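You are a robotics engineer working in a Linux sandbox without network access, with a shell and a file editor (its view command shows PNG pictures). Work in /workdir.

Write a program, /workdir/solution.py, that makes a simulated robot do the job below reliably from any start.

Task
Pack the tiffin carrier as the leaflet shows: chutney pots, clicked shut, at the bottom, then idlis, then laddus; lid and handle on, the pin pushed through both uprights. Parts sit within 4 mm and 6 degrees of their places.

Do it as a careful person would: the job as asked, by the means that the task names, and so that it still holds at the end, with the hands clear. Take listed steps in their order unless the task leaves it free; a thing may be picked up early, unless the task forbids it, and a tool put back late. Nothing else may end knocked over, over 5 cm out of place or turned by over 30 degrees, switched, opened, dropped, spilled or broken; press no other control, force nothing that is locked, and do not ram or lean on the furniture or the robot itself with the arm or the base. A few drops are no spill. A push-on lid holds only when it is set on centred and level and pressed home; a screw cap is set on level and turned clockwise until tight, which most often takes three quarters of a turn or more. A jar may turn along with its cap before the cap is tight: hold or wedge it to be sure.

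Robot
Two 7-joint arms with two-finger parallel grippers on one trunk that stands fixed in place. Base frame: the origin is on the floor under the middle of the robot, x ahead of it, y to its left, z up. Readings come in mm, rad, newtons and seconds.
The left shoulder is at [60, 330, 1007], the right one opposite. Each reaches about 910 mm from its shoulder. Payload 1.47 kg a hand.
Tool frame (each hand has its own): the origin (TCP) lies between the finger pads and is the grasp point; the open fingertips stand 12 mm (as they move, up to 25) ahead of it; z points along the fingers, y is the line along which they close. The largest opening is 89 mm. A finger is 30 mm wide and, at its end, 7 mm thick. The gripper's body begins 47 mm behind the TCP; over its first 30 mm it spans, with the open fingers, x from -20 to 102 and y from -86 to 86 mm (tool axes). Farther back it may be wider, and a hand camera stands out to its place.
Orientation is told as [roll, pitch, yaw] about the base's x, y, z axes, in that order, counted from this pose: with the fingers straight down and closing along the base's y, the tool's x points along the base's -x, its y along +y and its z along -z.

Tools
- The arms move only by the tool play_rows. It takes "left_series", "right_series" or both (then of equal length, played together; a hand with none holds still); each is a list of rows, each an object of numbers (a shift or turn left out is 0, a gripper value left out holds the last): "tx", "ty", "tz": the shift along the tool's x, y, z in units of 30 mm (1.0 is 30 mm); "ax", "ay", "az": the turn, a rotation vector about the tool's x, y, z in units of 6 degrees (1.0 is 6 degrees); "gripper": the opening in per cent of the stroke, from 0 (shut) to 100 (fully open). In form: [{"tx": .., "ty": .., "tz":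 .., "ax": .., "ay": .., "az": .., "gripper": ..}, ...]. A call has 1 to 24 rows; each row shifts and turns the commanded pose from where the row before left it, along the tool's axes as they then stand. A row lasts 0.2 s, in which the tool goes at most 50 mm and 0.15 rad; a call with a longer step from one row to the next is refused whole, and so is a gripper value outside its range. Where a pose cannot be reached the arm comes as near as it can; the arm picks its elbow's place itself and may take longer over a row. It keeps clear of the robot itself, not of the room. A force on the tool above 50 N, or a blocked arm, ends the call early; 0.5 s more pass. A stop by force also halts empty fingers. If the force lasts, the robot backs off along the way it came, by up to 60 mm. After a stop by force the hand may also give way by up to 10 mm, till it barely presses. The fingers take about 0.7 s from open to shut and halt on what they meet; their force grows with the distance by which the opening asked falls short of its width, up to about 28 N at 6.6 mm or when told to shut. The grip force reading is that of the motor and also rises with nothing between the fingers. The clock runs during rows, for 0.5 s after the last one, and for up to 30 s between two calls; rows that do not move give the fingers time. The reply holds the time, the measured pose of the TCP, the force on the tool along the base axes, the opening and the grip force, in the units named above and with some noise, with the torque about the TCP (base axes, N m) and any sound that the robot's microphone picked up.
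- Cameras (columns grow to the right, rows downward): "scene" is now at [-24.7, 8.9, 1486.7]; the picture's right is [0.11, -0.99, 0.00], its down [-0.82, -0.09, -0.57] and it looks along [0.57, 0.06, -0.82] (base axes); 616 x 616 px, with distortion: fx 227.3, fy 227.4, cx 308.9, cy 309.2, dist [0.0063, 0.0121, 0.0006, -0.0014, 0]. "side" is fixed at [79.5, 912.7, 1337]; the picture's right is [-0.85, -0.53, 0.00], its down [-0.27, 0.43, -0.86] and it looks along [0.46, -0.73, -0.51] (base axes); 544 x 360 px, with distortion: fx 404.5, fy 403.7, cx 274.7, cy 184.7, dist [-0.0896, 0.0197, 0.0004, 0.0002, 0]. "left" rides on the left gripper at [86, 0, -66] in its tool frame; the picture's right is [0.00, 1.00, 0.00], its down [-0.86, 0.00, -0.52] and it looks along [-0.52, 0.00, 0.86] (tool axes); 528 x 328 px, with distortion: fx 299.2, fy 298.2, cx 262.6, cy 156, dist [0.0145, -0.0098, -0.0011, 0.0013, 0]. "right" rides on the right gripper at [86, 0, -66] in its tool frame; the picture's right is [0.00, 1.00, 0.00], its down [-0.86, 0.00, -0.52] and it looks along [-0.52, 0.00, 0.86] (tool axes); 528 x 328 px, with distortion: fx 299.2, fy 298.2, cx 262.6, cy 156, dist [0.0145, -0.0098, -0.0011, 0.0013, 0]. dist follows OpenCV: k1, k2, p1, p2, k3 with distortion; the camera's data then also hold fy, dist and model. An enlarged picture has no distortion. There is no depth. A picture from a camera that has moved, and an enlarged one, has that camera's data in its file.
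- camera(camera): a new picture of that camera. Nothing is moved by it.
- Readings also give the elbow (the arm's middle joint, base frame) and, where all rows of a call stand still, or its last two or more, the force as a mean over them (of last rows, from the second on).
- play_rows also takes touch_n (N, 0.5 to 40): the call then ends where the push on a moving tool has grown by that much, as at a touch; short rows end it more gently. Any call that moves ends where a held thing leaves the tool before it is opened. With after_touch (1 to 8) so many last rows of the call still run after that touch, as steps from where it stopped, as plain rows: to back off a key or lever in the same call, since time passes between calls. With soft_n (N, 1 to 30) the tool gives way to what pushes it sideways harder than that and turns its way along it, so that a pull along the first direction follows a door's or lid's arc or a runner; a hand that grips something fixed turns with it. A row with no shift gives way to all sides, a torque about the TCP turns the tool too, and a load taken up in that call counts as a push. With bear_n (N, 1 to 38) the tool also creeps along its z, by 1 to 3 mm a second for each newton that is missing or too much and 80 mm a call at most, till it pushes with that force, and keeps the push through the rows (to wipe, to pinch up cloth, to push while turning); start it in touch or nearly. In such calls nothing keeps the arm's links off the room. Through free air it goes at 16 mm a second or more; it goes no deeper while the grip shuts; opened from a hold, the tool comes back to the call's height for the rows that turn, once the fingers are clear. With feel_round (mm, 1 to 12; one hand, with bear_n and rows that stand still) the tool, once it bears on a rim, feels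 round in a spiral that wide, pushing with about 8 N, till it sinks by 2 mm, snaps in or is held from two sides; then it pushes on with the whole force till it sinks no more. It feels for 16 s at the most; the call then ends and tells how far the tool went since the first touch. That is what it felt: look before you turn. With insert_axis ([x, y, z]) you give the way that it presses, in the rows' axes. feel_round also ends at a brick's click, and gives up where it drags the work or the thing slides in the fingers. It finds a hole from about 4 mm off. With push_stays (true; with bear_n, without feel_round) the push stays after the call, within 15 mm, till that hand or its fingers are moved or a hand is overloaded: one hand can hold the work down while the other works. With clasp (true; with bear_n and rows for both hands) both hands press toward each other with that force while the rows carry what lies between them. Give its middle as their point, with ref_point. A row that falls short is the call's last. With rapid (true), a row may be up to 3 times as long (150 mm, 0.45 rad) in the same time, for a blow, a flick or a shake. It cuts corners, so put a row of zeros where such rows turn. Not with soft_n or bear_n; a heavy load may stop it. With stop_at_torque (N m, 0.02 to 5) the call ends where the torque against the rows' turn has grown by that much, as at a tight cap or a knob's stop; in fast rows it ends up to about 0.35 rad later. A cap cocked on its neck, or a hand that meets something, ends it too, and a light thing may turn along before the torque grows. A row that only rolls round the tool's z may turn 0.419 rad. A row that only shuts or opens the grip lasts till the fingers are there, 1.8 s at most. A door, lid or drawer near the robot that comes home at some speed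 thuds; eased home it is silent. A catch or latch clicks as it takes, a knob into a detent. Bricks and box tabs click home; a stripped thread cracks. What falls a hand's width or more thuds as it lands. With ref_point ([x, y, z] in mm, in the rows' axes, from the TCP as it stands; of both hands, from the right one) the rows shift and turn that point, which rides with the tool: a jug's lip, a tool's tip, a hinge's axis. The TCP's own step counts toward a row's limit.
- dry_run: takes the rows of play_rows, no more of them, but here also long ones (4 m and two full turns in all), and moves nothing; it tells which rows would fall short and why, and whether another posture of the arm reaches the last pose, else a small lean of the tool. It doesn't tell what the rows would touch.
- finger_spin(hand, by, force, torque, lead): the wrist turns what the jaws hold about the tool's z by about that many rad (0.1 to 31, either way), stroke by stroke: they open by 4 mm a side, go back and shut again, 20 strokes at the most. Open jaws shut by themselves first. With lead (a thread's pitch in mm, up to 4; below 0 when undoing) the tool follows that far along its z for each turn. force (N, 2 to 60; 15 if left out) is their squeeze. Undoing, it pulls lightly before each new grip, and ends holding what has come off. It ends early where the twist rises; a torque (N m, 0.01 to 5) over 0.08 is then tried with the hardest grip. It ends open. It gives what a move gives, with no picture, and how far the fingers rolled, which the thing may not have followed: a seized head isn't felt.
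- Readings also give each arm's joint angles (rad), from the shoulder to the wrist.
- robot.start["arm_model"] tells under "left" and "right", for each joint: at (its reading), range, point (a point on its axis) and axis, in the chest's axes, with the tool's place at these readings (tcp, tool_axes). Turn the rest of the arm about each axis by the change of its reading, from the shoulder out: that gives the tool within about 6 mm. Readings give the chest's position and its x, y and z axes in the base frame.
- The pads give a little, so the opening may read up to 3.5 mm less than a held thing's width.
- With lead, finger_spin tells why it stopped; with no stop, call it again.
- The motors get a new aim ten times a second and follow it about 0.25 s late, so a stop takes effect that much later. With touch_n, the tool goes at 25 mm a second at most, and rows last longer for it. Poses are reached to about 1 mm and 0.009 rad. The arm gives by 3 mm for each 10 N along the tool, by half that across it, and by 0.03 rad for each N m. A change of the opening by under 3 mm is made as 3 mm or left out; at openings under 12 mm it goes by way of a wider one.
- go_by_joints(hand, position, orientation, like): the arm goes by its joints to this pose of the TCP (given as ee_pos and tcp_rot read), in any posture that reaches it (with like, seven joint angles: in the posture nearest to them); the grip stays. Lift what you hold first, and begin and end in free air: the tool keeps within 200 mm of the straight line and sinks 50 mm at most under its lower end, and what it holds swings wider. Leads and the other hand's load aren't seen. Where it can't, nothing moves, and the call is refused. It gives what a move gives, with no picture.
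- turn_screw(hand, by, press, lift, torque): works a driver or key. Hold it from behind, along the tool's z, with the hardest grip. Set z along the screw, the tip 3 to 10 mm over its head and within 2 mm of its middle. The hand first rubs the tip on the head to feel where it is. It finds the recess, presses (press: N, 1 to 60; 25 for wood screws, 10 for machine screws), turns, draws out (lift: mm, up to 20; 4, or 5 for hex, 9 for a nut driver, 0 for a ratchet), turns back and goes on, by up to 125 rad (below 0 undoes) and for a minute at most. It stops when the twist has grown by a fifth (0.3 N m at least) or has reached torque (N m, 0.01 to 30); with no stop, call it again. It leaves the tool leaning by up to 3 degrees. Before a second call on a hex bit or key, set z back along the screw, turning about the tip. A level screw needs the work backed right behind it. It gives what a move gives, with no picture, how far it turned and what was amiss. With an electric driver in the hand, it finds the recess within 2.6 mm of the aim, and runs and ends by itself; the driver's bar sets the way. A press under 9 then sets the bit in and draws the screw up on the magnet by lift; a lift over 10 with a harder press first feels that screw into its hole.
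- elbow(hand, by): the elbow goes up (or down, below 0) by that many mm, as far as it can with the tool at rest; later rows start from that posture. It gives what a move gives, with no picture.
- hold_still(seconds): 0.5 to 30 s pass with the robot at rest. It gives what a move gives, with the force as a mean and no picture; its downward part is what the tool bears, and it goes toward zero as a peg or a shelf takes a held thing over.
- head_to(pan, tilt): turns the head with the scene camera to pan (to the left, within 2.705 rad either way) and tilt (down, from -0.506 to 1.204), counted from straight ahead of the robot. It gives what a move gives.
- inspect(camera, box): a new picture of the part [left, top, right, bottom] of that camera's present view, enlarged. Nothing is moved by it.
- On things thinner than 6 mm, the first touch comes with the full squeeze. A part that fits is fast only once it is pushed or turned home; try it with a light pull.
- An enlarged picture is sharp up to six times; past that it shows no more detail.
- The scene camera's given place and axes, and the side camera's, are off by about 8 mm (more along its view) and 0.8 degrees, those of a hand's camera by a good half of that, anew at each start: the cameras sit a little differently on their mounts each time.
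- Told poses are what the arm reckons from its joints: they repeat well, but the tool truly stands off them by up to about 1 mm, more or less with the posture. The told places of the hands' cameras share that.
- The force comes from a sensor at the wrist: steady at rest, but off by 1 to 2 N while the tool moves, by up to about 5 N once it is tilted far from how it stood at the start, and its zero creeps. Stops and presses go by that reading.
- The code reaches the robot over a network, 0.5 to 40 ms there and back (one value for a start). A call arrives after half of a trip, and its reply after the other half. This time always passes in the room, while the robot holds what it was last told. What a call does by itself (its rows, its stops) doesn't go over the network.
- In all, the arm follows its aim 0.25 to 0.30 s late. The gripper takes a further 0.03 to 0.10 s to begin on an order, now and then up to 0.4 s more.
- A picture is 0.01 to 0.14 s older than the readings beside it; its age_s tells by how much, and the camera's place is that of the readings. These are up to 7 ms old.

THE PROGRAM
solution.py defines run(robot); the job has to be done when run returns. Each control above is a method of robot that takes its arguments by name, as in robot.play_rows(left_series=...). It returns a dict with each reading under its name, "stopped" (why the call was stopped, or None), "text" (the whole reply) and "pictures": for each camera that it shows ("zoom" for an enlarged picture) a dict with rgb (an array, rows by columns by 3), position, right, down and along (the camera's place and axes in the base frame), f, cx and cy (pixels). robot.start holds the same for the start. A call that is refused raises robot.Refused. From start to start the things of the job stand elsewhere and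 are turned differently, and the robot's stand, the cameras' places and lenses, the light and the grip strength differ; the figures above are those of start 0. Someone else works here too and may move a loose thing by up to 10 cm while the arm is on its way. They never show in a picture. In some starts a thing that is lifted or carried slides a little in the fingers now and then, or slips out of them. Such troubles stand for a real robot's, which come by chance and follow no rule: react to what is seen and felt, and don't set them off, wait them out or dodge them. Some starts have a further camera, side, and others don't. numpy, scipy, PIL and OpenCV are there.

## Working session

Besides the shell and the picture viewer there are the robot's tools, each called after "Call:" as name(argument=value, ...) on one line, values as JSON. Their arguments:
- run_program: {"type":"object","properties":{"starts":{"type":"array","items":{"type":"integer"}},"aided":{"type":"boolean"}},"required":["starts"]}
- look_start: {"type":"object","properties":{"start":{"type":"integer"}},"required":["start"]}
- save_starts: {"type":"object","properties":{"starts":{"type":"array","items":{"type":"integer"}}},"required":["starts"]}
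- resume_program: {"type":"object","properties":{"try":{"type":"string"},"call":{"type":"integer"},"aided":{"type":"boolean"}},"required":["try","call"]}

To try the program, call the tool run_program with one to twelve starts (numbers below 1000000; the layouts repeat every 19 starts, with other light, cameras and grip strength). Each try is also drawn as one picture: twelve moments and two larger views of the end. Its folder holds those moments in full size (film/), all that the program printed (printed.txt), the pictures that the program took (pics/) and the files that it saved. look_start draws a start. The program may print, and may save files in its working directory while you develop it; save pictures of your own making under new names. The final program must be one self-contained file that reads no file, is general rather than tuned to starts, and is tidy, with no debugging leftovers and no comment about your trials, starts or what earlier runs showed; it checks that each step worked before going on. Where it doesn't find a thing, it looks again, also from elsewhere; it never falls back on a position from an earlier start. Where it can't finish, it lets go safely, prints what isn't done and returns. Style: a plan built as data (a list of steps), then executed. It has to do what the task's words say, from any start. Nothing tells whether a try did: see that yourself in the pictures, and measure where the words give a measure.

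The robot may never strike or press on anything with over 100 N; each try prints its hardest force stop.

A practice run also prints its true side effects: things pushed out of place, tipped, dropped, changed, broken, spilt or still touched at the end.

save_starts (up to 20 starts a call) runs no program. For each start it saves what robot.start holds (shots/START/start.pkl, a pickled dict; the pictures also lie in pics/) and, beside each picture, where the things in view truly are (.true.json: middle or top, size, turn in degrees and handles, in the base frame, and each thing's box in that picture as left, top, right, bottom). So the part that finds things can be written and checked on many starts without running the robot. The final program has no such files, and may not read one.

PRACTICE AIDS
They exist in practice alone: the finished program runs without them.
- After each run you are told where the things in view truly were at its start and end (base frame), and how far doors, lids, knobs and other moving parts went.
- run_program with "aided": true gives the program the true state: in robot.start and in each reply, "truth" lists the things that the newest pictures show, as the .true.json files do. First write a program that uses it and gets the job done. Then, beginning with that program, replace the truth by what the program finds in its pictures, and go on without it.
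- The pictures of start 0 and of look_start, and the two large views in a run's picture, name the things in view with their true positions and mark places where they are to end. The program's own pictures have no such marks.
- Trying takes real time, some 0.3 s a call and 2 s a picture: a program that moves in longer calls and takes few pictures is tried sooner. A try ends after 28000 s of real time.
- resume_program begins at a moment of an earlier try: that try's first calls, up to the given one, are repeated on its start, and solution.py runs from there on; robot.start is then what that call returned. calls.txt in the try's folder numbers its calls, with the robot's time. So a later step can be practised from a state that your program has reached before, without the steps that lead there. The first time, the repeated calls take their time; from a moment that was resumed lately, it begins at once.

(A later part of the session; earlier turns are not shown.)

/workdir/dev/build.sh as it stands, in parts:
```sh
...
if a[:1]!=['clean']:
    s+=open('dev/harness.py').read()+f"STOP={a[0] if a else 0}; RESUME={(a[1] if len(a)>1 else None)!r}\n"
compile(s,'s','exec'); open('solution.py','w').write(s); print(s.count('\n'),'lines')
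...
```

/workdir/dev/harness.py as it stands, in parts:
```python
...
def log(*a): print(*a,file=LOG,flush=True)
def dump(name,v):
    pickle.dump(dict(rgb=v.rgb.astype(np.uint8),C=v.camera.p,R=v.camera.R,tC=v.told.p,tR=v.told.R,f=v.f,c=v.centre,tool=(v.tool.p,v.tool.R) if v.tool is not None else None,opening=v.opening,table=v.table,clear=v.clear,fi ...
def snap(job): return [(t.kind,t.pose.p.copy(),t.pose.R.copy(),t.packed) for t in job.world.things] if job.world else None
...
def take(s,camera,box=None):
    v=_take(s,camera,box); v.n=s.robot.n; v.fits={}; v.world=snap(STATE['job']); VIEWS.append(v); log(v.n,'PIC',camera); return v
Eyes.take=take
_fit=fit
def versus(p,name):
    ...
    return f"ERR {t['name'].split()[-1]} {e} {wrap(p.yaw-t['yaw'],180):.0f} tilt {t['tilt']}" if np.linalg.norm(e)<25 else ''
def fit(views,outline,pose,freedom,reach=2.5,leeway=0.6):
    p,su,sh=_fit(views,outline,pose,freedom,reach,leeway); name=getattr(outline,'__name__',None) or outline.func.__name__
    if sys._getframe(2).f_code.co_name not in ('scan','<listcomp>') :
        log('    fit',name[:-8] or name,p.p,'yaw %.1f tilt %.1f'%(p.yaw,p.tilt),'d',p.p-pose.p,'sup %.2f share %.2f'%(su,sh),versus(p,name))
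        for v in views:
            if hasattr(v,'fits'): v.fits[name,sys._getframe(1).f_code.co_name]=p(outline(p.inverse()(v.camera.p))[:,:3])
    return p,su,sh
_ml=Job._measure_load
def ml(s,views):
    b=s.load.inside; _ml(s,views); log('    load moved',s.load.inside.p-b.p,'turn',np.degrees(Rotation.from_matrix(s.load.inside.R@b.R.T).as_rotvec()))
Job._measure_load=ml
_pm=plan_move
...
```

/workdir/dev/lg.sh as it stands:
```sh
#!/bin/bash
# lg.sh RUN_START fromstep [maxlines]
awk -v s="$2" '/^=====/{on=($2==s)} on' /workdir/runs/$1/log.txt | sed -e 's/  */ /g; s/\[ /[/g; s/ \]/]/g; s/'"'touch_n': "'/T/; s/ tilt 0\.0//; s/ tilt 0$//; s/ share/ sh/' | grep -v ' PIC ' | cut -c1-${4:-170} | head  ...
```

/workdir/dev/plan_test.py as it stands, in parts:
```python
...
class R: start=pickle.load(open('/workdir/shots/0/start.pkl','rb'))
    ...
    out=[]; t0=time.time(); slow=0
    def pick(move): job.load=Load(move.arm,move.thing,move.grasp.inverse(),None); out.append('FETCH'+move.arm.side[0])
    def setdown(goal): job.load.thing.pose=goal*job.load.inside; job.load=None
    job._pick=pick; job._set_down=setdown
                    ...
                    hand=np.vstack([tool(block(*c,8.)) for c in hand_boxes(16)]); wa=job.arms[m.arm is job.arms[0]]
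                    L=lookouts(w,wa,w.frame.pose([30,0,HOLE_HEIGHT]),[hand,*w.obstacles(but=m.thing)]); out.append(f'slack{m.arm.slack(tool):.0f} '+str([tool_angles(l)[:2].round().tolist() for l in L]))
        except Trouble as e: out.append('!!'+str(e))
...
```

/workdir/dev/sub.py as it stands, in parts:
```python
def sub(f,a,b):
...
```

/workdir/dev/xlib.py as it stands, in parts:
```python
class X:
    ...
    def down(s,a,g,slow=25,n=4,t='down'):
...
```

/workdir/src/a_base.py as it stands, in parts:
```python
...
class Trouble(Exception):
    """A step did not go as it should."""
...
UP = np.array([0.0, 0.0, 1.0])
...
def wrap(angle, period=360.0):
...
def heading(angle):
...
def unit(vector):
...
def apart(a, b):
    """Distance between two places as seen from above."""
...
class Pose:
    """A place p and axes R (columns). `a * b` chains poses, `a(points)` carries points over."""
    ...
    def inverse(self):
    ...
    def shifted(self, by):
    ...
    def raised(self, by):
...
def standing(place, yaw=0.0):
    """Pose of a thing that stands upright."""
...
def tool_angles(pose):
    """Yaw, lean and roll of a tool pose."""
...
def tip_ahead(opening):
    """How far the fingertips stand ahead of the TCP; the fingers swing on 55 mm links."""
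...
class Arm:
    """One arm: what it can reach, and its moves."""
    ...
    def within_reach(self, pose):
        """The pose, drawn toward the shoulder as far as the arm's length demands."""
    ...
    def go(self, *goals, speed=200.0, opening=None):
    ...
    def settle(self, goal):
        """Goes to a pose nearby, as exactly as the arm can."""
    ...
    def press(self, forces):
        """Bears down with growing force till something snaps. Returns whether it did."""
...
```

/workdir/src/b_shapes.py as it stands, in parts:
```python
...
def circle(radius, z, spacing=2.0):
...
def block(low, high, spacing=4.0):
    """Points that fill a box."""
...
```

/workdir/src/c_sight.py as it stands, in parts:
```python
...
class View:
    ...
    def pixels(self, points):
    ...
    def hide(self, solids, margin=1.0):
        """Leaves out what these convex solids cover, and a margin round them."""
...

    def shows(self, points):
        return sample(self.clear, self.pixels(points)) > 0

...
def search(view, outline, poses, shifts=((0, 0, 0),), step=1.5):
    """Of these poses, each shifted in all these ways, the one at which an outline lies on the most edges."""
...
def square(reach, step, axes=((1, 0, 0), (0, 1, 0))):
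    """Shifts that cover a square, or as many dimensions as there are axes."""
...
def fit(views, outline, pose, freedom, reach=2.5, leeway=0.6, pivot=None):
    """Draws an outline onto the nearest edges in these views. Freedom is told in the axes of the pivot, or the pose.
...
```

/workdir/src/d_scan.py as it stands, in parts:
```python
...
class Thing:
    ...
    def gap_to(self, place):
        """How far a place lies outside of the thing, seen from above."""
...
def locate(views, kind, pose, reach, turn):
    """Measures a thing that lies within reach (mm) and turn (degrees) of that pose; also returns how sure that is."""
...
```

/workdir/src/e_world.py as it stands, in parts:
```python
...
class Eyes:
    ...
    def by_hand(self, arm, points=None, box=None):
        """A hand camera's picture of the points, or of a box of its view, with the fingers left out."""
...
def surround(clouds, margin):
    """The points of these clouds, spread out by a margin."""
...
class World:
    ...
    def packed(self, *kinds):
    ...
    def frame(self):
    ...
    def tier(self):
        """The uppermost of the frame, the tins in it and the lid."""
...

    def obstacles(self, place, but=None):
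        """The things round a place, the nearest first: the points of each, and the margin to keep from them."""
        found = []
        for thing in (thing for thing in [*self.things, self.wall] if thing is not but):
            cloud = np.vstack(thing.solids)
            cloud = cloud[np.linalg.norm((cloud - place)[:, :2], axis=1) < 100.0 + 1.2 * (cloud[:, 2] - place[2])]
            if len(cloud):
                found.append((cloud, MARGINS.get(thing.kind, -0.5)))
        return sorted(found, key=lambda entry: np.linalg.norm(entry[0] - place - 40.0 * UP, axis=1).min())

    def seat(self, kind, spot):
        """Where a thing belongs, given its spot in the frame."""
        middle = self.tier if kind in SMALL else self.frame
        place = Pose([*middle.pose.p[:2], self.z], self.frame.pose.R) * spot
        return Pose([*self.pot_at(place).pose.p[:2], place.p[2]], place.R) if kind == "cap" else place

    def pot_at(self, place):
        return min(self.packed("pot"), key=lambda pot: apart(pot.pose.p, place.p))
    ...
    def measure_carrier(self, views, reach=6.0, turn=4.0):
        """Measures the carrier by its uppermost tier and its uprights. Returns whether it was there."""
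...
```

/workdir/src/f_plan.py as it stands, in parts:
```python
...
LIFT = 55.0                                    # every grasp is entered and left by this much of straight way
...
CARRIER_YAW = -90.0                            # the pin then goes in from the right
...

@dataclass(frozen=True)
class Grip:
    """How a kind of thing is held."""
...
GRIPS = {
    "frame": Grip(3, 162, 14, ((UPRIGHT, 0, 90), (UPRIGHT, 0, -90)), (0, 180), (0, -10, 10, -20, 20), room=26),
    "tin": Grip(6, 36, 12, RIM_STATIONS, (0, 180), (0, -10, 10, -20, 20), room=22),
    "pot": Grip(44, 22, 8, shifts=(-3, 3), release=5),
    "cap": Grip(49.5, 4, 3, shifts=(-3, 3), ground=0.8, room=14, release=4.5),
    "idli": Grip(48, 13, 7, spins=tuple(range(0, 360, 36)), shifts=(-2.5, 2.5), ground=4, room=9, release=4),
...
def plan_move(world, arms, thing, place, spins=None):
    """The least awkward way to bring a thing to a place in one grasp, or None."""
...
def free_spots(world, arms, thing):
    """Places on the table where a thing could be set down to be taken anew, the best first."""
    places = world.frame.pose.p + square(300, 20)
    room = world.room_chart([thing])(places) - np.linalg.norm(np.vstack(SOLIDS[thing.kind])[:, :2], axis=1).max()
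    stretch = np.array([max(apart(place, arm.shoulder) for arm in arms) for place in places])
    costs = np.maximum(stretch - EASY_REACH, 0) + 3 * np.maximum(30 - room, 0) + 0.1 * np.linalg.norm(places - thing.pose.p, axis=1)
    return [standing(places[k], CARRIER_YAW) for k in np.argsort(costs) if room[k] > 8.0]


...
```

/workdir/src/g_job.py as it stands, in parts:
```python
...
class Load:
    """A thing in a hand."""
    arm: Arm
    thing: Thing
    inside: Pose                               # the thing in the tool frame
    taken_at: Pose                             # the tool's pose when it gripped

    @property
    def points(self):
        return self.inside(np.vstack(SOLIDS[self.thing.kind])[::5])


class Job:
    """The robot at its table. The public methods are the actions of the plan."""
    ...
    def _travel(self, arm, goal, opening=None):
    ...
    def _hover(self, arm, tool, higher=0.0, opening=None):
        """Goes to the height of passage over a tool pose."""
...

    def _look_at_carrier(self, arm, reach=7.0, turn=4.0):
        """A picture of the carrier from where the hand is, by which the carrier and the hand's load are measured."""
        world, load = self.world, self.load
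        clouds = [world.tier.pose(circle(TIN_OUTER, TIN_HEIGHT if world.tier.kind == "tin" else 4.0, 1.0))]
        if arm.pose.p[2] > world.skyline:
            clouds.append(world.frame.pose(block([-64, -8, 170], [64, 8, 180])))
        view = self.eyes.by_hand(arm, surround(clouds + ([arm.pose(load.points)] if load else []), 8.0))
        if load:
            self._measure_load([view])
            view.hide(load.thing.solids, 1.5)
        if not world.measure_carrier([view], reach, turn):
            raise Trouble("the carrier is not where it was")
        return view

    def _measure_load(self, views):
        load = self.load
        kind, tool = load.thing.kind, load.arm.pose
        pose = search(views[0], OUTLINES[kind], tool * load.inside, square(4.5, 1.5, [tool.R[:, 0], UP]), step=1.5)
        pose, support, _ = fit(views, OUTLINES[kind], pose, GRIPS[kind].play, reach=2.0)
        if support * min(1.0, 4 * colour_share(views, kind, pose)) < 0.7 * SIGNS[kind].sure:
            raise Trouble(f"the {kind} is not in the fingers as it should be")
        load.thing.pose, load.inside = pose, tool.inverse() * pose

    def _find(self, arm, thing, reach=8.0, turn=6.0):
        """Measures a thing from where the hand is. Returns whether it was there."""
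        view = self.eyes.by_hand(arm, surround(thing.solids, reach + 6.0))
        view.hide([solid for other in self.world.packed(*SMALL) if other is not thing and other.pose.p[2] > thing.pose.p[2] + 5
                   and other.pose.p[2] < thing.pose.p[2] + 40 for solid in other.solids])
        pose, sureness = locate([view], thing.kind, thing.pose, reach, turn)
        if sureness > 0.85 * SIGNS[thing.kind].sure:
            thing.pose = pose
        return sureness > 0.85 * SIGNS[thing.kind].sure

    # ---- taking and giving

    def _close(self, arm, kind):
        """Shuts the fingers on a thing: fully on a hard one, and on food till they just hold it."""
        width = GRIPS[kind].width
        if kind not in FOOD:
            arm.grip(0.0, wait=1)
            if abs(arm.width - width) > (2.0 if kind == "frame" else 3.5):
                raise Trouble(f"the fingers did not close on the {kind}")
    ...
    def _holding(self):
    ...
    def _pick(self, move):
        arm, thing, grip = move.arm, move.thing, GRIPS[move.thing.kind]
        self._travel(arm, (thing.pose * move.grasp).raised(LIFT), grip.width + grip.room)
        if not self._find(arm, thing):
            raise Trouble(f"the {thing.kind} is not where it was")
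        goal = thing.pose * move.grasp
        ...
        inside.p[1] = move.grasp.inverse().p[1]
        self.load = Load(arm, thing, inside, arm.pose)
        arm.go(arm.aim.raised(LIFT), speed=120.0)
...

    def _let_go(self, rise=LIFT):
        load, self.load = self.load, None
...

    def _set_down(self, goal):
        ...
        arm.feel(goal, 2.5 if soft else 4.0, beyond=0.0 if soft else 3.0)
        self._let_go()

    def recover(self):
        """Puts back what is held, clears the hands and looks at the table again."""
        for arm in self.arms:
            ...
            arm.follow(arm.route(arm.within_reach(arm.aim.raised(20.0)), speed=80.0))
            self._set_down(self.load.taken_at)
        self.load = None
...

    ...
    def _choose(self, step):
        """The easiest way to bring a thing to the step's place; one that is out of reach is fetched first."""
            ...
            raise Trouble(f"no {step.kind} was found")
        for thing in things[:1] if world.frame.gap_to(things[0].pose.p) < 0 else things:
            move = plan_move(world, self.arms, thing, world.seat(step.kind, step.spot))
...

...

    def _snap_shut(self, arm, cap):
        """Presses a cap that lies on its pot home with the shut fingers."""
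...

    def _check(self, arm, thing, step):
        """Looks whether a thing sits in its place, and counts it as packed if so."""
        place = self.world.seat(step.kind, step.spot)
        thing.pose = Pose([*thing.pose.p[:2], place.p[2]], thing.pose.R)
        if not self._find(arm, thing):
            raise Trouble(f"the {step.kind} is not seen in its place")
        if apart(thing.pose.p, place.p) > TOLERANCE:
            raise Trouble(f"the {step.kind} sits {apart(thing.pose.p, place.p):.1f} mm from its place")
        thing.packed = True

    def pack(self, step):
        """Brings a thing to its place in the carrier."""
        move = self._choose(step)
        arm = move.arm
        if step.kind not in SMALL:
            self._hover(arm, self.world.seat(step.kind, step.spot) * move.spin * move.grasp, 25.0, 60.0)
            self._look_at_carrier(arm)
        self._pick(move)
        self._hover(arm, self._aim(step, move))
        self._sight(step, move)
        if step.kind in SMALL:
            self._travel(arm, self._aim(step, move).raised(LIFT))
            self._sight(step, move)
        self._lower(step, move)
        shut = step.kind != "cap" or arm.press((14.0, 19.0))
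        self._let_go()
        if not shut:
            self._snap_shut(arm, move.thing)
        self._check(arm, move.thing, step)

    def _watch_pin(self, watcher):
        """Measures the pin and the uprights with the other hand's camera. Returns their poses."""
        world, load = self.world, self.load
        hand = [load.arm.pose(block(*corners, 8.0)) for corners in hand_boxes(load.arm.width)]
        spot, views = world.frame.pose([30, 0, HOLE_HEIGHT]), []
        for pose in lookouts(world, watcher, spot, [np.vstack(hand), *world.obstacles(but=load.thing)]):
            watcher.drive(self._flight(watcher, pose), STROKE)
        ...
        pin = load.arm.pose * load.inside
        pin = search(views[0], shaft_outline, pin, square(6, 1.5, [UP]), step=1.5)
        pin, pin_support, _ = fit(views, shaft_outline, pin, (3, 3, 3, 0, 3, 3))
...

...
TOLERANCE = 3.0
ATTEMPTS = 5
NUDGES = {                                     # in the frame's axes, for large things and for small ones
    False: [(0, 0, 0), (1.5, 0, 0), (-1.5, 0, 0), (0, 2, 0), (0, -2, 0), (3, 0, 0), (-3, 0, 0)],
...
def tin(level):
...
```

```bash
cd /workdir; cat > /tmp/e1.py <<'EOF'
exec(open('/workdir/dev/sub.py').read())
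G='g_job.py'
s=open('/workdir/src/g_job.py').read()
def between(s,a,b,new):
    i=s.index(a); j=s.index(b,i); return s[:i]+new+s[j:]
s=between(s,'    def _look_at_carrier(','    # ---- taking and giving','''    def _look_at_carrier(self, arm, reach=7.0, turn=4.0):
        """Measures the carrier from where the hand is."""
        world = self.world
        clouds = [world.tier.pose(circle(TIN_OUTER, TIN_HEIGHT if world.tier.kind == "tin" else 4.0, 1.0))]
        if arm.pose.p[2] > world.skyline:
            clouds.append(world.frame.pose(block([-64, -8, 170], [64, 8, 180])))
        if not world.measure_carrier([self._picture(arm, clouds, reach)], reach, turn):
            raise Trouble("the carrier is not where it was")

    def _picture(self, arm, clouds, margin):
        """A hand camera's picture of these solids, with the hand's load left out."""
        view = self.eyes.by_hand(arm, surround(clouds, margin))
        if self.load and self.load.arm is arm:
            view.hide([(arm.pose * self.load.inside)(cloud) for cloud in SOLIDS[self.load.thing.kind]], 1.5)
        return view

    def _measure_load(self):
        """Looks how the load sits in the fingers."""
        load, tool = self.load, self.load.arm.pose
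        kind, grip = load.thing.kind, GRIPS[load.thing.kind]
        if not self._holding():
            raise Trouble(f"the {kind} slipped from the fingers")
        view = self.eyes.by_hand(load.arm, surround([tool(load.points)], 10.0))
        pivot = standing(tool([0, 0, tip_ahead(grip.width) - grip.tips]), tool_angles(tool)[0])
        pose, sureness = in_fingers(view, kind, tool * load.inside, pivot)
        if sureness < 0.7 * SIGNS[kind].sure:
            raise Trouble(f"the {kind} is not in the fingers as it should be")
        load.inside = tool.inverse() * pose

    def _find(self, arm, thing, reach=8.0, turn=6.0):
        """Measures a thing from where the hand is. Returns whether it was there."""
        view = self._picture(arm, thing.solids, reach + 6.0)
        if thing.kind in SMALL and self.world.frame.gap_to(thing.pose.p) < 0:
            self.world.peer_in(view, thing)
        pose, sureness = locate([view], thing.kind, thing.pose, reach, turn)
        if sureness > 0.85 * SIGNS[thing.kind].sure:
            thing.pose = pose
        return sureness > 0.85 * SIGNS[thing.kind].sure

''')
s=between(s,'    def _let_go(','    def recover(','''    def _let_go(self, height):
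        """Lets go of the load, which rests at that height, and lifts the hand off."""
        load, self.load = self.load, None
        pose = load.arm.pose * load.inside
        load.thing.pose = standing([*pose.p[:2], height], pose.yaw)
        load.arm.grip(load.arm.width + GRIPS[load.thing.kind].release, wait=1)
        load.arm.go(load.arm.within_reach(load.arm.aim.raised(LIFT)), speed=120.0)

    def _set_down(self, place):
        """Sets the load down at a place on the table."""
        arm, soft = self.load.arm, self.load.thing.kind in FOOD
        goal = place * self.load.inside.inverse()
        self._travel(arm, goal.raised(LIFT))
        arm.feel(goal, 2.5 if soft else 4.0, beyond=0.0 if soft else 3.0)
        self._let_go(place.p[2])

''')
s=s.replace("self._set_down(self.load.taken_at)","self._set_down(self.load.thing.pose)")
s=s.replace("    taken_at: Pose                             # the tool's pose when it gripped\n","").replace("Load(arm, thing, inside, arm.pose)","Load(arm, thing, inside)")
s=between(s,'        for thing in things[:1] if','    def _snap_shut(','''        seat = world.seat(step.kind, step.spot)
        for thing in things[:1] if world.frame.gap_to(things[0].pose.p) < 0 else things:
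            move = plan_move(world, self.arms, thing, seat)
            if move:
                return move
        for place in free_spots(world, self.arms, things[0])[:12:3]:
            fetch = plan_move(world, self.arms, things[0], place)
            if fetch and plan_move(world, self.arms, Thing(step.kind, place * fetch.spin), seat):
                self._pick(fetch)
                self._set_down(place * fetch.spin)
                move = plan_move(world, self.arms, things[0], seat)
                if move:
                    return move
        raise Trouble(f"no hand can bring the {step.kind} to its place")

    def _aim(self, step, move):
        """The tool's pose that puts the load in its place."""
        return self.world.seat(step.kind, step.spot) * move.spin * self.load.inside.inverse()

    def _sight(self, step, move):
        """Measures the load and its place from where the hand is."""
        self._measure_load()
        self._look_at_carrier(move.arm)
        if step.kind == "cap" and move.arm.pose.p[2] < self.world.skyline:
            self._find(move.arm, self.world.pot_at(self.world.seat(step.kind, step.spot)), 3.0, 0.0)

    def _lower(self, step, move):
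        """Lowers the load into its place, trying a little aside where it rests too high. Returns whether it is down."""
        arm, world, soft = move.arm, self.world, step.kind in FOOD
        seat, via = self._aim(step, move), []
        if step.kind in SMALL:
            inward = INWARD[step.kind] * unit((world.tier.pose.p - world.seat(step.kind, step.spot).p) * [1, 1, 0])
            clear = SOLIDS[step.kind][0][:, 2].max() + 3.0
            arm.settle(seat.raised(LIFT - 5.0).shifted(inward))
            via = [seat.raised(clear + 4.0).shifted(inward), seat.raised(clear)]
        for nudge in NUDGES.get(step.kind, [(0, 0)]):
            goal = seat.shifted(world.frame.pose.R @ [*nudge, 0.0])
            if not via:
                arm.settle(goal.raised(arm.aim.p[2] - goal.p[2]))
            short = arm.feel(goal.raised(0.5 if soft else 0.0), 2.5 if soft else 4.0, 0.0 if soft else 6.0, via)
            if short < 3.0 or (step.kind in SMALL and short > 8.0):
                return short < 3.0
            via = []
            arm.go(arm.aim.raised(6.0), speed=60.0)
        return False

''')
s=between(s,'    def _check(','    def _watch_pin(','''    def _check(self, arm, thing, step):
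        """Looks whether a thing sits in its place, and counts it as packed if so."""
        if step.kind in SMALL:
            self._look_at_carrier(arm)
        if not self._find(arm, thing):
            raise Trouble(f"the {step.kind} is not seen in its place")
        off = apart(thing.pose.p, self.world.seat(step.kind, step.spot).p)
        if off > TOLERANCE:
            raise Trouble(f"the {step.kind} sits {off:.1f} mm from its place")
        thing.packed = True

    def pack(self, step):
        """Brings a thing to its place in the carrier."""
        move = self._choose(step)
        arm = move.arm
        if step.kind not in SMALL:
            self._hover(arm, self.world.seat(step.kind, step.spot) * move.spin * move.grasp, 25.0, 60.0)
            self._look_at_carrier(arm)
        self._pick(move)
        for _ in range(3):
            self._hover(arm, self._aim(step, move))
            self._sight(step, move)
            if step.kind in SMALL:
                self._travel(arm, self._aim(step, move).raised(LIFT))
                self._sight(step, move)
            if self._lower(step, move):
                break
        else:
            raise Trouble(f"the {step.kind} does not go down into its place")
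        shut = step.kind != "cap" or arm.press((14.0, 19.0))
        self._let_go(self.world.seat(step.kind, step.spot).p[2])
        if not shut:
            self._snap_shut(arm, move.thing)
        self._check(arm, move.thing, step)

''')
s=s.replace("[np.vstack(hand), *world.obstacles(but=load.thing)]","[np.vstack(hand), *world.clouds(but=load.thing).values()]")
s=s.replace("search(views[0], shaft_outline, pin, square(6, 1.5, [UP]), step=1.5)","search(views[0], shaft_outline, [pin], square(6, 1.5, [UP]))")
s=s.replace('''        self._let_go()
        self._check(arm, move.thing, step)

    def clear''','''        self._let_go(world.seat("pin", step.spot).p[2])
        self._check(arm, move.thing, step)

    def clear''')
s=between(s,'NUDGES = {','@dataclass(frozen=True)\nclass Step','''INWARD = {"pot": 2.0, "cap": 3.0, "idli": 3.0, "laddu": 0.0}     # off the tin's wall, while passing its rim
CROSS = [(0, 0), (1.5, 0), (-1.5, 0), (0, 2), (0, -2), (3, 0), (-3, 0)]
NUDGES = {                                     # tries round the aim, in the frame's axes
    "tin": CROSS, "lid": CROSS, "handle": CROSS,
    "cap": [(0, 0)] + [1.6 * heading(azimuth)[:2] for azimuth in (0, 180, 60, 240, 120, 300)],
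}


''')
open('/workdir/src/g_job.py','w').write(s)

sub('e_world.py','''    def obstacles(self, place, but=None):
        """The things round a place, the nearest first: the points of each, and the margin to keep from them."""
        found = []
        for thing in (thing for thing in [*self.things, self.wall] if thing is not but):
            cloud = np.vstack(thing.solids)
''','''    def clouds(self, but=None):
        return {thing: np.vstack(thing.solids) for thing in [*self.things, self.wall] if thing is not but}

    def obstacles(self, place, but=None):
        """The things round a place, the nearest first: the points of each, and the margin to keep from them."""
        found = []
        for thing, cloud in self.clouds(but).items():
''')
sub('e_world.py','''        return Pose([*self.pot_at(place).pose.p[:2], place.p[2]], place.R) if kind == "cap" else place

''','''        return Pose([*self.room_for_cap(self.pot_at(place)), place.p[2]], place.R) if kind == "cap" else place

    def room_for_cap(self, pot):
        """The spot nearest to a pot's middle at which a cap clears the other caps and the tin's wall."""
        spot, middle = pot.pose.p[:2], self.tier.pose.p[:2]
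        for _ in range(4):
            for other in (cap.pose.p[:2] for cap in self.packed("cap")):
                spot = other + unit(spot - other) * max(apart(spot, other), 2 * CAP_RADIUS + 0.4)
            spot = middle + unit(spot - middle) * min(apart(spot, middle), TIN_INNER - CAP_RADIUS - 0.3)
        return spot

    def peer_in(self, view, thing):
        """Leaves out of a view what hides a thing that lies in the uppermost tin."""
        view.confine(self.tier.pose(circle(TIN_INNER - 1.0, TIN_HEIGHT)))
        nearer = [other for other in self.packed(*SMALL) if other is not thing and other.pose.p[2] > thing.pose.p[2] - 2
                  and apart(other.pose.p, view.camera.p) < apart(thing.pose.p, view.camera.p) + 10.0]
        view.hide([solid for other in nearer for solid in other.solids], 0.5)

''')
sub('c_sight.py','''    def shows(self, points):''','''    def confine(self, cloud):
        """Leaves out all that lies round these points."""
        hull = cv2.convexHull(np.clip(self.pixels(cloud), -5000, 5000).astype(np.int32))
        self.clear &= cv2.fillConvexPoly(np.zeros_like(self.clear), hull, 1)

    def shows(self, points):''')
sub('f_plan.py','''    return [standing(places[k], CARRIER_YAW) for k in''','''    return [standing(places[k], CARRIER_YAW).raised(8.0 if thing.kind == "pin" else 0.0) for k in''')

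H='dev/harness.py'
sub(H,'''def fit(views,outline,pose,freedom,reach=2.5,leeway=0.6):
    p,su,sh=_fit(views,outline,pose,freedom,reach,leeway);''','''def fit(views,outline,pose,freedom,reach=2.5,leeway=0.6,pivot=None):
    p,su,sh=_fit(views,outline,pose,freedom,reach,leeway,pivot);''')
sub(H,"if sys._getframe(2).f_code.co_name not in ('scan','<listcomp>') :","if not {'scan','in_fingers'}&{f.name for f in traceback.extract_stack(limit=6)}:")
sub(H,'''def ml(s,views):
    b=s.load.inside; _ml(s,views); log('    load moved',s.load.inside.p-b.p,'turn',np.degrees(Rotation.from_matrix(s.load.inside.R@b.R.T).as_rotvec()))
Job._measure_load=ml''','''_if=in_fingers
def in_fingers(view,kind,pose,pivot):
    p,su=_if(view,kind,pose,pivot); view.fits[kind+'_held','']=p(OUTLINES[kind](p.inverse()(view.camera.p))[:,:3])
    view.args=dict(kind=kind,pose=(pose.p,pose.R),pivot=(pivot.p,pivot.R),out=(p.p,p.R))
    log('    held',kind,'moved',pivot.R.T@(p.p-pose.p),'turn',np.degrees(pivot.R.T@Rotation.from_matrix(p.R@pose.R.T).as_rotvec()),'sure %.2f'%su,versus(p,kind),'WAS',versus(pose,kind)[4:]); return p,su
_ck=Job._check
def ck(s,arm,thing,step):
    try: _ck(s,arm,thing,step)
    finally:
        T=s.eyes.robot.truth; w=s.world; seat=Pose([*(w.tier if step.kind in SMALL else w.frame).pose.p[:2],w.z],w.frame.pose.R)*step.spot
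        msg=['  CHECK',step.name,'seen',seat.inverse()(thing.pose.p)]
        if T:
            T=T['things'] if isinstance(T,dict) else T; F=[t for t in T if 'frame' in t['name']]; q=thing.pose([74.5,0,0]) if step.kind=='pin' else thing.pose.p
            at=lambda t:np.array([*t['centre'][:2],t['foot_top_z'][0]]); t=min(T,key=lambda t:np.linalg.norm(at(t)-q))
            if F:
                f=standing(at(F[0]),w.frame.pose.yaw+wrap(F[0]['yaw']-w.frame.pose.yaw,180)); msg+=['TRUE',(f*step.spot).inverse()(at(t)),'yaw %.1f'%wrap(t['yaw']-f.yaw,180),'tilt',t['tilt']]
        log(*msg)
Job._check=ck
_feel=Arm.feel
def feel(s,*a,**k):
    r=_feel(s,*a,**k); log('    short %.1f'%r); return r
Arm.feel=feel''')
sub(H,"_ml=Job._measure_load\n","")
sub(H,"world=getattr(v,'world',None))","world=getattr(v,'world',None),truth=getattr(v,'truth',None),args=getattr(v,'args',None))")
sub(H,"v.fits={}; v.world","v.fits={}; v.truth=s.robot.truth; v.world")
P='dev/plan_test.py'
sub(P,"move.grasp.inverse(),None)","move.grasp.inverse())")
sub(P,"job.load.thing.pose=goal*job.load.inside","job.load.thing.pose=goal")
sub(P,"*w.obstacles(but=m.thing)]","*w.clouds(but=m.thing).values()]")
EOF
python3 /tmp/e1.py && dev/build.sh 0 && (time timeout 500 python3 dev/plan_test.py 0 2 11)
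```

```text
2015 lines
0 21s/2 [l 47mm 3 -> 593,41] tin:l0/3 pot:l0/3 pot:l12/7 pot:l12/9 cap:l12/18 cap:l12/11 cap:l12/15 [l 111mm 0 -> 503,106] tin:l0/3 idl:r4/10 idl:r12/9 idl:r12/13 tin:l0/1 lad:r0/4 lad:r12/6 lad:r8/7 lid:r0/1 han:r0/2 pin:r0/3 slack90 [[-140.0, -10.0], [-140.0, 80.0]]
2 35s/11 [l 104mm -67 -> 605,103] tin:l0/3 pot:l4/4 pot:l12/7 pot:l12/9 cap:l0/6 cap:l12/11 cap:l12/14 tin:l0/2 FETCHr idl:l4/6 idl:r12/11 FETCHr idl:l12/9 tin:l0/1 lad:l0/6 lad:l12/8 lad:l16/10 lid:l0/1 han:r14/4 pin:r0/4 slack90 [[-100.0, 0.0], [-140.0, 80.0]]
11 20s/2 [l 148mm -2 -> 594,-16] tin:l0/3 pot:l0/3 pot:l12/8 pot:l12/9 cap:r0/6 cap:l12/11 cap:l12/14 tin:l0/3 idl:r4/8 idl:r12/8 idl:r12/12 tin:l0/1 lad:r0/4 lad:r8/6 lad:r8/6 lid:r0/1 han:r0/2 pin:r0/3 slack90 [[-100.0, -10.0], [-140.0, 80.0]]
real	1m16.971s
user	1m16.773s
sys	0m0.184s
```

Call:
run_program(starts=[19,30], aided=true)

```text
start 19: the program ran to its end; ended at 348 s after 185 calls; force stops 0; side effects: none; picture: runs/029_start19/film.png
truly, at the start (base frame, mm): tiffin carrier frame middle [632.0, 66.0, 830.0], turned -94.0 degrees; tiffin tin middle [727.0, 236.0, 764.0], turned -114.0 degrees; tiffin tin middle [700.0, 453.0, 764.0], turned -94.0 degrees; tiffin tin middle [532.0, 516.0, 764.0], turned 103.0 degrees; green chutney pot middle [510.0, 304.0, 755.0], turned 73.0 degrees; small idli middle [739.0, -88.0, 755.0], turned -74.0 degrees; boondi laddu middle [670.0, -113.0, 761.0], turned -74.0 degrees; green chutney pot middle [536.0, 184.0, 755.0], turned 71.0 degrees; small idli middle [760.0, -162.0, 755.0], turned -74.0 degrees; boondi laddu middle [690.0, -182.0, 761.0], turned -74.0 degrees; green chutney pot middle [498.0, 88.0, 755.0], turned -150.0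 degrees; small idli middle [782.0, -236.0, 755.0], turned -74.0 degrees; boondi laddu middle [710.0, -251.0, 761.0], turned -74.0 degrees; tiffin lid middle [482.0, -44.0, 749.0], turned 0.0 degrees; tiffin handle middle [455.0, -383.0, 769.0], turned -8.0 degrees; tiffin locking pin middle [496.0, -232.0, 756.0], turned -169.0 degrees
truly, at the end (base frame, mm): tiffin carrier frame middle [592.0, 41.0, 830.0], turned -90.0 degrees; tiffin tin middle [592.0, 41.0, 768.0], turned -91.0 degrees; tiffin tin middle [700.0, 453.0, 764.0], turned -94.0 degrees; tiffin tin middle [532.0, 516.0, 764.0], turned 103.0 degrees; green chutney pot middle [510.0, 304.0, 755.0], turned 73.0 degrees; small idli middle [739.0, -88.0, 755.0], turned -74.0 degrees; boondi laddu middle [670.0, -113.0, 761.0], turned -74.0 degrees; green chutney pot middle [536.0, 184.0, 755.0], turned 71.0 degrees; small idli middle [760.0, -162.0, 755.0], turned -74.0 degrees; boondi laddu middle [690.0, -182.0, 761.0], turned -74.0 degrees; green chutney pot middle [498.0, 90.0, 755.0], turned -152.0 degrees; small idli middle [782.0, -236.0, 755.0], turned -74.0 degrees; boondi laddu middle [710.0, -251.0, 761.0], turned -74.0 degrees; tiffin lid middle [482.0, -44.0, 749.0], turned 0.0 degrees; tiffin handle middle [455.0, -383.0, 769.0], turned -8.0 degrees; tiffin locking pin middle [496.0, -232.0, 756.0], turned -169.0 degrees
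pack pot 1: the pot does not go down into its place
pack pot 1: the carrier is not where it was
pack pot 1: the carrier is not where it was
pack pot 1: the carrier is not where it was
pack pot 1: the carrier is not where it was
Not done: pack pot 1; pack pot 2; pack pot 3; click on cap 1; click on cap 2; click on cap 3; stand the carrier within reach of the tray; put tin 2 in the frame; pack idli 1; pack idli 2; pack idli 3; put tin 3 in the frame; pack laddu 1; pack laddu 2; pack laddu 3; put the lid on; put the handle on; push the pin through; clear the hands

start 30: the program ran to its end; ended at 430 s after 216 calls; force stops 0; side effects: none; picture: runs/029_start30/film.png
truly, at the start (base frame, mm): tiffin carrier frame middle [739.0, 13.0, 830.0], turned 96.0 degrees; tiffin tin middle [698.0, 204.0, 764.0], turned -87.0 degrees; tiffin tin middle [716.0, 405.0, 764.0], turned -168.0 degrees; tiffin tin middle [524.0, 457.0, 764.0], turned -148.0 degrees; green chutney pot middle [569.0, 96.0, 755.0], turned 11.0 degrees; small idli middle [743.0, -163.0, 755.0], turned -105.0 degrees; boondi laddu middle [671.0, -150.0, 761.0], turned -105.0 degrees; green chutney pot middle [528.0, 170.0, 755.0], turned -105.0 degrees; small idli middle [724.0, -238.0, 755.0], turned -105.0 degrees; boondi laddu middle [653.0, -219.0, 761.0], turned -105.0 degrees; green chutney pot middle [500.0, 32.0, 755.0], turned -178.0 degrees; small idli middle [704.0, -312.0, 755.0], turned -105.0 degrees; boondi laddu middle [635.0, -289.0, 761.0], turned -105.0 degrees; tiffin lid middle [465.0, -98.0, 749.0], turned -14.0 degrees; tiffin handle middle [521.0, -308.0, 769.0], turned -56.0 degrees; tiffin locking pin middle [402.0, -286.0, 756.0], turned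 179.0 degrees
truly, at the end (base frame, mm): tiffin carrier frame middle [595.0, -12.0, 830.0], turned 90.0 degrees; tiffin tin middle [596.0, -12.0, 768.0], turned -90.0 degrees; tiffin tin middle [716.0, 405.0, 764.0], turned -168.0 degrees; tiffin tin middle [524.0, 457.0, 764.0], turned -148.0 degrees; green chutney pot middle [581.0, 15.0, 763.0], turned -124.0 degrees; small idli middle [743.0, -163.0, 755.0], turned -105.0 degrees; boondi laddu middle [671.0, -150.0, 761.0], turned -105.0 degrees; green chutney pot middle [582.0, -39.0, 763.0], turned -30.0 degrees; small idli middle [724.0, -238.0, 755.0], turned -105.0 degrees; boondi laddu middle [653.0, -219.0, 761.0], turned -105.0 degrees; green chutney pot middle [625.0, -13.0, 763.0], turned -119.0 degrees; small idli middle [704.0, -312.0, 755.0], turned -105.0 degrees; boondi laddu middle [635.0, -289.0, 761.0], turned -105.0 degrees; tiffin lid middle [465.0, -98.0, 749.0], turned -14.0 degrees; tiffin handle middle [521.0, -308.0, 769.0], turned -56.0 degrees; tiffin locking pin middle [402.0, -286.0, 756.0], turned 179.0 degrees
stand the frame within reach: the carrier is not where it was
click on cap 1: the carrier is not where it was
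click on cap 1: the carrier is not where it was
click on cap 1: the carrier is not where it was
click on cap 1: the carrier is not where it was
click on cap 1: the carrier is not where it was
Not done: click on cap 1; click on cap 2; click on cap 3; stand the carrier within reach of the tray; put tin 2 in the frame; pack idli 1; pack idli 2; pack idli 3; put tin 3 in the frame; pack laddu 1; pack laddu 2; pack laddu 3; put the lid on; put the handle on; push the pin through; clear the hands
```

```bash
cd /workdir; dev/lg.sh 029_start19 3 60; echo; dev/lg.sh 029_start30 6 45
```

```text
===== 3 pack pot 1 call 73 t 123.7 cpu 18
 plan pot [496.8 87.4 739.3] ('left', array([120., 0., 0.]), array([179.1, 0. , 0.]), np.float64(3.0)) 2.3 s
74 play l 16 t 129.9 [495.2 89.8 831.8] [119.9 0. 0.1] F [0.2 0. 0.] w 60.0 0.1 
 fit pot [497.4 87.6 739.3] yaw 0.0 d [-0.4 0.2 0.] sup 0.75 sh 1.00 ERR pot [-0.6 -0.4 -0.7] -30
76 play l 10 {T4.0} t 133.3 [496.2 90. 777.1] [119.9 0. 0.1] F [0.1 0. 0.] w 60.0 0.0 
 short 0.3
77 play l 2 t 135.0 [496.4 89.9 777.3] [119.9 0. 0.1] F [-0.6 0.4 2.4] w 44.4 27.6 
78 play l 5 t 136.6 [496.2 89.8 831.9] [119.9 0. 0.1] F [0.1 -0.1 -0.6] w 44.4 27.8 
79 play l 16 t 140.3 [618.6 40.7 970.5] [179. 0.2 0.1] F [-0.2 0. -0.5] w 44.4 27.4 
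 held pot moved [-0.6 0.3 2.3] turn [-0. -0. -0.] sure 0.74 ERR pot [0.8 -0.7 1.9] -30 tilt 0 WAS pot [0.2 -0.4 -0.4] -30
 fit rim [591.8 40.3 743.3] yaw 88.4 d [-0.4 -0.2 0.] sup 0.80 sh 0.79 ERR tin [-0.2 -0.7 -0.7] -1
 fit upright [591.2 40.8 739.3] yaw -90.6 d [-0.9 0.7 0.] sup 0.58 sh 0.99 ERR frame [-0.8 -0.2 -0.7] -1
82 play l 6 t 142.4 [618.4 40.2 837.7] [179.4 0. 0.5] F [0. 0. -0.5] w 44.4 27.7 
 held pot moved [-0.2 -0.1 0.5] turn [0. -0. 0.] sure 0.71 ERR pot [0.7 -0.3 2.5] -30 tilt 0 WAS pot [0.5 -0.5 2.1] -30
 fit rim [590.7 40.9 743.3] yaw 88.8 d [-0.1 0. 0.] sup 0.82 sh 0.74 ERR tin [-1.3 -0.1 -0.7] -0
 fit upright [590.7 41.2 739.3] yaw -90.1 d [0.6 -0.1 0.] sup 0.67 sh 0.16 ERR frame [-1.3 0.2 -0.7] -0
85 play l 1 t 143.5 [615.2 40.5 832.6] [179.3 -0.1 0.] F [0.1 0. -0.5] w 44.4 27.8 
86 play l 17 {T4.0} t 146.9 [617.5 40.4 785.9] [179.3 -0.1 0.1] F [0.2 -0.2 0.3] w 44.4 27.7 ['stopped in row 13 ']
 short 3.4
87 play l 1 t 147.7 [617. 40.6 792.] [179.3 -0.1 0.] F [0. 0. -0.7] w 44.4 28.2 
88 play l 7 t 149.7 [616.8 41.7 967.6] [179.4 0.1 0.1] F [0.2 -0.1 -0.5] w 44.4 27.9 
 held pot moved [-0.9 0.2 -0.6] turn [-0. 1.8 0.] sure 0.82 ERR pot [1.1 -0.8 1.9] -30 tilt 0 WAS pot [0.1 -0.6 2.5] -30
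 fit rim [591.7 40.3 743.3] yaw 88.8 d [0.4 -0. 0.] sup 0.78 sh 0.79 ERR tin [-0.3 -0.7 -0.7] -0
 fit upright [591.1 41. 739.3] yaw -90.2 d [0.1 0.2 0.] sup 0.57 sh 1.00 ERR frame [-0.9 -0. -0.7] -0
91 play l 6 t 151.8 [618.4 40.8 838.3] [179.6 -1.8 0.1] F [0.1 0. -0.3] w 44.4 27.7 
 held pot moved [-0.5 0.2 -0.1] turn [0. 0. -0.] sure 0.74 ERR pot [2. -0.9 2.4] -30 tilt 2 WAS pot [1.5 -0.7 2.4] -30 tilt 2
 fit rim [591.1 40.6 743.3] yaw 89.1 tilt 0.1 d [-0.1 -0.2 0.] sup 0.83 sh 0.72 ERR tin [-0.9 -0.4 -0.7] 0
 fit upright [590.9 41.1 739.3] yaw -90.0 tilt 0.2 d [0.4 -0.2 0.] sup 0.68 sh 0.16 ERR frame [-1.1 0.1 -0.7] 0
94 play l 1 t 153.0 [614.7 41.3 833.6] [179.6 -1.8 0.1] F [0.2 -0.1 -0.3] w 44.4 28.0 
95 play l 17 {T4.0} t 156.7 [617.4 40.6 786.5] [179.6 -1.8 0.1] F [0.4 0.2 0.3] w 44.4 27.9 ['stopped in row 15 ']
 short 3.2
96 play l 1 t 157.5 [617. 40.6 792.1] [179.6 -1.9 0.1] F [0.1 0. -0.7] w 44.4 28.2 
97 play l 7 t 159.4 [616.9 42. 967.4] [179.6 -1.9 0.] F [0.2 0. -0.8] w 44.4 27.9 
 held pot moved [0.5 -0.3 0.3] turn [0. -0. 0.] sure 0.81 ERR pot [0.9 -0.3 2.7] -30 tilt 2 WAS pot [1.4 -0.6 2.5] -30 tilt 2
 fit rim [591.4 40.6 743.3] yaw 89.1 tilt 0.2 d [-0.2 -0. 0.] sup 0.79 sh 0.82 ERR tin [-0.6 -0.4 -0.7] 0
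 fit upright [591. 41.3 739.3] yaw -90.0 tilt 0.3 d [0.1 0.1 0.] sup 0.54 sh 1.00 ERR frame [-1. 0.3 -0.7] 0
100 play l 6 t 161.5 [617.2 40.6 837.7] [-179.9 -1.6 0.3] F [0.1 0.1 -0.6] w 44.4 27.6 
 held pot moved [-0.8 0.1 0.3] turn [0. 0. 0.] sure 0.74 ERR pot [2.2 -1. 2.3] -30 tilt 2 WAS pot [1.4 -0.9 2.1] -30 tilt 2
 fit rim [591.1 40.7 743.3] yaw 89.4 tilt 0.8 d [0.1 0.1 0.] sup 0.86 sh 0.72 ERR tin [-0.9 -0.3 -0.7] 0
 fit upright [591.1 41.1 739.3] yaw -89.8 tilt 1.7 d [0.4 -0.3 0.] sup 0.69 sh 0.16 ERR frame [-0.9 0.1 -0.7] 0
103 play l 1 t 162.7 [614.8 41.5 833.3] [-179.9 -1.6 0.4] F [0.1 0.1 -0.3] w 44.4 28.0 
104 play l 17 {T4.0} t 166.3 [617.5 40.7 786.6] [-179.9 -1.6 0.4] F [0. 0.2 0.6] w 44.4 27.8 ['stopped in row 14 ']
 short 3.9
105 play l 1 t 167.0 [616.8 41.3 792.5] [-179.9 -1.7 0.3] F [0.1 0.1 -0.8] w 44.4 27.9 
!!! TROUBLE the pot does not go down into its place
106 play l 4 t 168.4 [616.7 41.4 812.4] [-179.9 -1.6 0.3] F [0.2 0.1 -0.6] w 44.4 28.2 
107 play l 23 t 173.6 [495.9 91.7 830.3] [119.7 -2. 0.3] F [0.2 0. -0.5] w 44.4 27.5 
108 play l 12 {T4.0} t 176.9 [496.3 91.3 778.] [119.7 -2. 0.3] F [0.1 0.1 0.1] w 44.4 28.1 ['stopped in row 10 ']
 short 3.3
109 play l 2 t 178.0 [496.3 91.3 778.] [119.7 -2. 0.3] F [0. 0.1 0.1] w 49.2 0.0 
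110 play l 5 t 179.6 [496.6 91.1 833.4] [119.7 -2. 0.2] F [0.2 0. -0.1] w 49.2 0.0 
111 play l 18 t 183.7 [379.3 339.2 1200.7] [120.1 0.1 -0.1] F [0.1 -0.1 -0.1] w 49.2 0.0 
 fit rim [591.2 41.1 743.3] yaw 89.4 tilt 1.7 d [0.2 -0.2 0.] sup 0.69 sh 0.33 ERR tin [-0.8 0.1 -0.7] 0
 fit upright [590.4 41.3 739.4] yaw -87.6 tilt 3.9 d [-0.4 -0.5 0.] sup 0.63 sh 0.33 ERR frame [-1.6 0.3 -0.6] 2
 plan pot [496.2 88.8 739.3] ('left', array([120., 0., 0.]), array([-177.6, 0. , 0.]), np.float64(3.1)) 2.4 s
115 play l 18 t 195.8 [494.5 91.6 831.4] [120.1 0.1 0.] F [-0.2 0.2 0.2] w 60.0 0.3 
 fit pot [497. 89.3 739.3] yaw 0.0 d [-0.3 0. 0.] sup 0.77 sh 1.00 ERR pot [0. 0.3 -0.7] -30
117 play l 10 {T4.0} t 199.2 [495.5 92.2 777.] [120.1 0.1 0.] F [-0.1 -0.1 0.] w 60.0 0.0 
 short 0.2
118 play l 2 t 200.6 [495.5 92.2 777.1] [120.1 0.1 0.] F [0. -0.1 0.1] w 44.4 28.2 

===== 6 click on cap 1 call 125 t 222.1 cpu 37
 plan cap [421.5 38.2 738.9] ('right', array([105., 0., 0.]), array([-179.7, 0. , 0.]), np.float64(5.2)) 2.0 s
126 play l 21 t 229.3 [378.7 341.2 1198.8] [-119.8 -0.3 0.] F [-0.5 -0.3 0.5] w 49.1 0.0 
127 elbo l 0 {'hand': 'left', 'by': 100.0} t 230.4 [379. 340.8 1198.6] [-119.8 -0.3 -0.1] F [-0.6 -0.1 0.5] w 49.1 0.0 ['left hand out of reach, approached as far as the 
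128 play r 20 t 235.0 [419.6 40.4 815.5] [105. 0.3 0.] F [-0.6 0.1 -0.8] w 64.0 0.1 
 fit cap [422.4 38.9 738.9] yaw 0.0 d [-0.2 0.2 0.] sup 0.99 sh 1.00 
130 play r 10 {T4.0} t 238.3 [421.4 41.6 762.7] [105.1 -0.2 -0.1] F [-0.1 -0.1 -0.5] w 64.0 0.0 
 short 0.1
131 play r 2 t 240.0 [421.2 41.8 763.2] [105.1 -0.2 -0.1] F [-0.7 -0.3 1.9] w 49.6 26.6 
132 play r 5 t 241.6 [421.3 41.7 818.2] [105.1 -0.2 -0.1] F [-0.3 -0.1 -0.6] w 49.6 26.8 
133 play r 19 t 246.0 [621.6 -9.6 956.] [-179.4 -0.4 -0.1] F [-0.5 0.4 -0.2] w 49.6 27.3 
 held cap moved [-0.8 -0.3 0.7] turn [0. -0. 0.] sure 0.88 WAS 
 fit rim [596.8 -12.4 742.9] yaw -90.0 tilt 0.6 d [-0.1 -0.1 0.] sup 0.51 sh 0.82 ERR tin [0.8 -0.4 -1.1] -0
 fit upright [596. -12.5 738.9] yaw -94.5 tilt 1.2 d [0.1 -1.3 0.] sup 0.10 sh 0.94 ERR frame [1. -0.5 -1.1] -4
136 play r 5 t 247.9 [623.1 -12.2 849.9] [-179.5 -0.2 0.] F [-0.4 0.2 -0.3] w 49.6 26.4 
 held cap moved [-0.1 -0.1 0.2] turn [0. -0. -0.] sure 0.90 WAS 
 fit rim [590.4 -12.8 742.9] yaw -90.0 tilt 1.2 d [-0.4 -0.4 0.] sup 0.11 sh 0.62 ERR frame [-4.6 -0.8 2.9] -0
!!! TROUBLE the carrier is not where it was
139 play r 4 t 249.7 [623.6 -12.3 870.] [-179.5 -0.2 0.] F [-0.4 0.4 -0.5] w 49.6 26.5 
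140 play r 24 t 255.0 [420.5 42.2 816.9] [105.2 -0.1 -0.1] F [-0.3 0. -0.8] w 49.6 26.5 
141 play r 12 {T4.0} t 258.8 [421.4 43.2 763.3] [105.2 -0.1 -0.1] F [-0.1 0.1 -0.3] w 49.6 26.5 ['stopped in row 12 ']
 short 1.1
142 play r 2 t 260.0 [420.3 43. 763.3] [105.2 -0.1 -0.1] F [0. 0.1 -0.7] w 54.4 0.1 
143 play r 5 t 261.6 [420.9 42.7 818.5] [105.2 -0.1 -0.1] F [-0.3 0.1 -0.5] w 54.4 0.1 
144 play r 20 t 266.1 [378. -340.6 1199.9] [119.8 -0.1 0.1] F [-0.2 0.1 -0.8] w 54.4 0.0 
 fit rim [586.5 -12.1 742.9] yaw -90.0 tilt 1.2 d [0.5 0.3 0.] sup 0.15 sh 0.33 ERR frame [-8.5 -0.1 2.9] -0
 fit rim [586.4 -12.9 742.9] yaw -90.0 tilt 1.2 d [0.6 0.4 0.] sup 0.16 sh 0.33 ERR frame [-8.6 -0.9 2.9] -0
 plan cap [422.7 39.7 738.9] ('right', array([-135., 0., 0.]), array([-179.7, 0. , 0.]), np.float64(5.5)) 2.7 s
148 play r 23 t 281.6 [426.1 42.1 816.8] [-135.2 0.2 0.1] F [-0.3 0.5 -0.1] w 63.6 0.0 
 fit cap [422. 39.3 738.9] yaw 0.0 d [-0.1 0.1 0.] sup 0.97 sh 1.00 
150 play r 10 {T4.0} t 285.0 [425.9 41.6 762.3] [-135.2 0.2 0.1] F [-0.3 0.2 -0.2] w 63.6 0.1 
 short -0.3
151 play r 2 t 286.4 [425.8 42. 763.3] [-135.2 0.2 0.] F [-1. 0.1 2.] w 49.6 26.6 
152 play r 5 t 287.9 [425. 41.9 817.7] [-135.2 0.3 0.] F [-0.3 -0.1 -0.5] w 49.6 27.0 
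153 play r 14 t 291.3 [633.2 -12. 956.] [-179.6 0.1 0.1] F [-0.3 0.5 -0.1] w 49.6 26.6 
 held cap moved [-1.3 -0.4 1.4] turn [0. 0. 0.] sure 0.90 WAS 
 fit rim [599.2 -17.5 742.9] yaw -90.0 tilt 1.2 d [0.4 0.9 0.] sup 0.04 sh 0.68 ERR tin [3.2 -5.5 -1.1] -0
!!! TROUBLE the carrier is not where it was
156 play r 4 t 293.0 [633.4 -11.7 976.5] [-179.5 0.1 0.1] F [-0.5 0.1 -0.6] w 49.6 26.8 
157 play r 14 t 296.4 [424.3 42.2 817.5] [-135.6 0.3 -0.1] F [-0.5 0.2 -0.5] w 49.6 26.9 
158 play r 12 {T4.0} t 300.1 [425.1 42.8 763.1] [-135.6 0.3 0.] F [-0.2 -0.2 0.4] w 49.6 26.9 ['stopped in row 12 ']
 short 1.2
159 play r 2 t 301.3 [425.1 42.8 763.1] [-135.4 0.3 0.] F [-0.1 -0.2 -0.3] w 54.4 0.0 
160 play r 5 t 302.9 [425.3 42.2 818.6] [-135.4 0.3 0.] F [-0.2 0. -0.5] w 54.4 0.1 
161 play r 22 t 307.8 [381.5 -339.7 1201.1] [120.1 0. 0.2] F [-0.4 0.1 -0.5] w 54.4 0.1 
```

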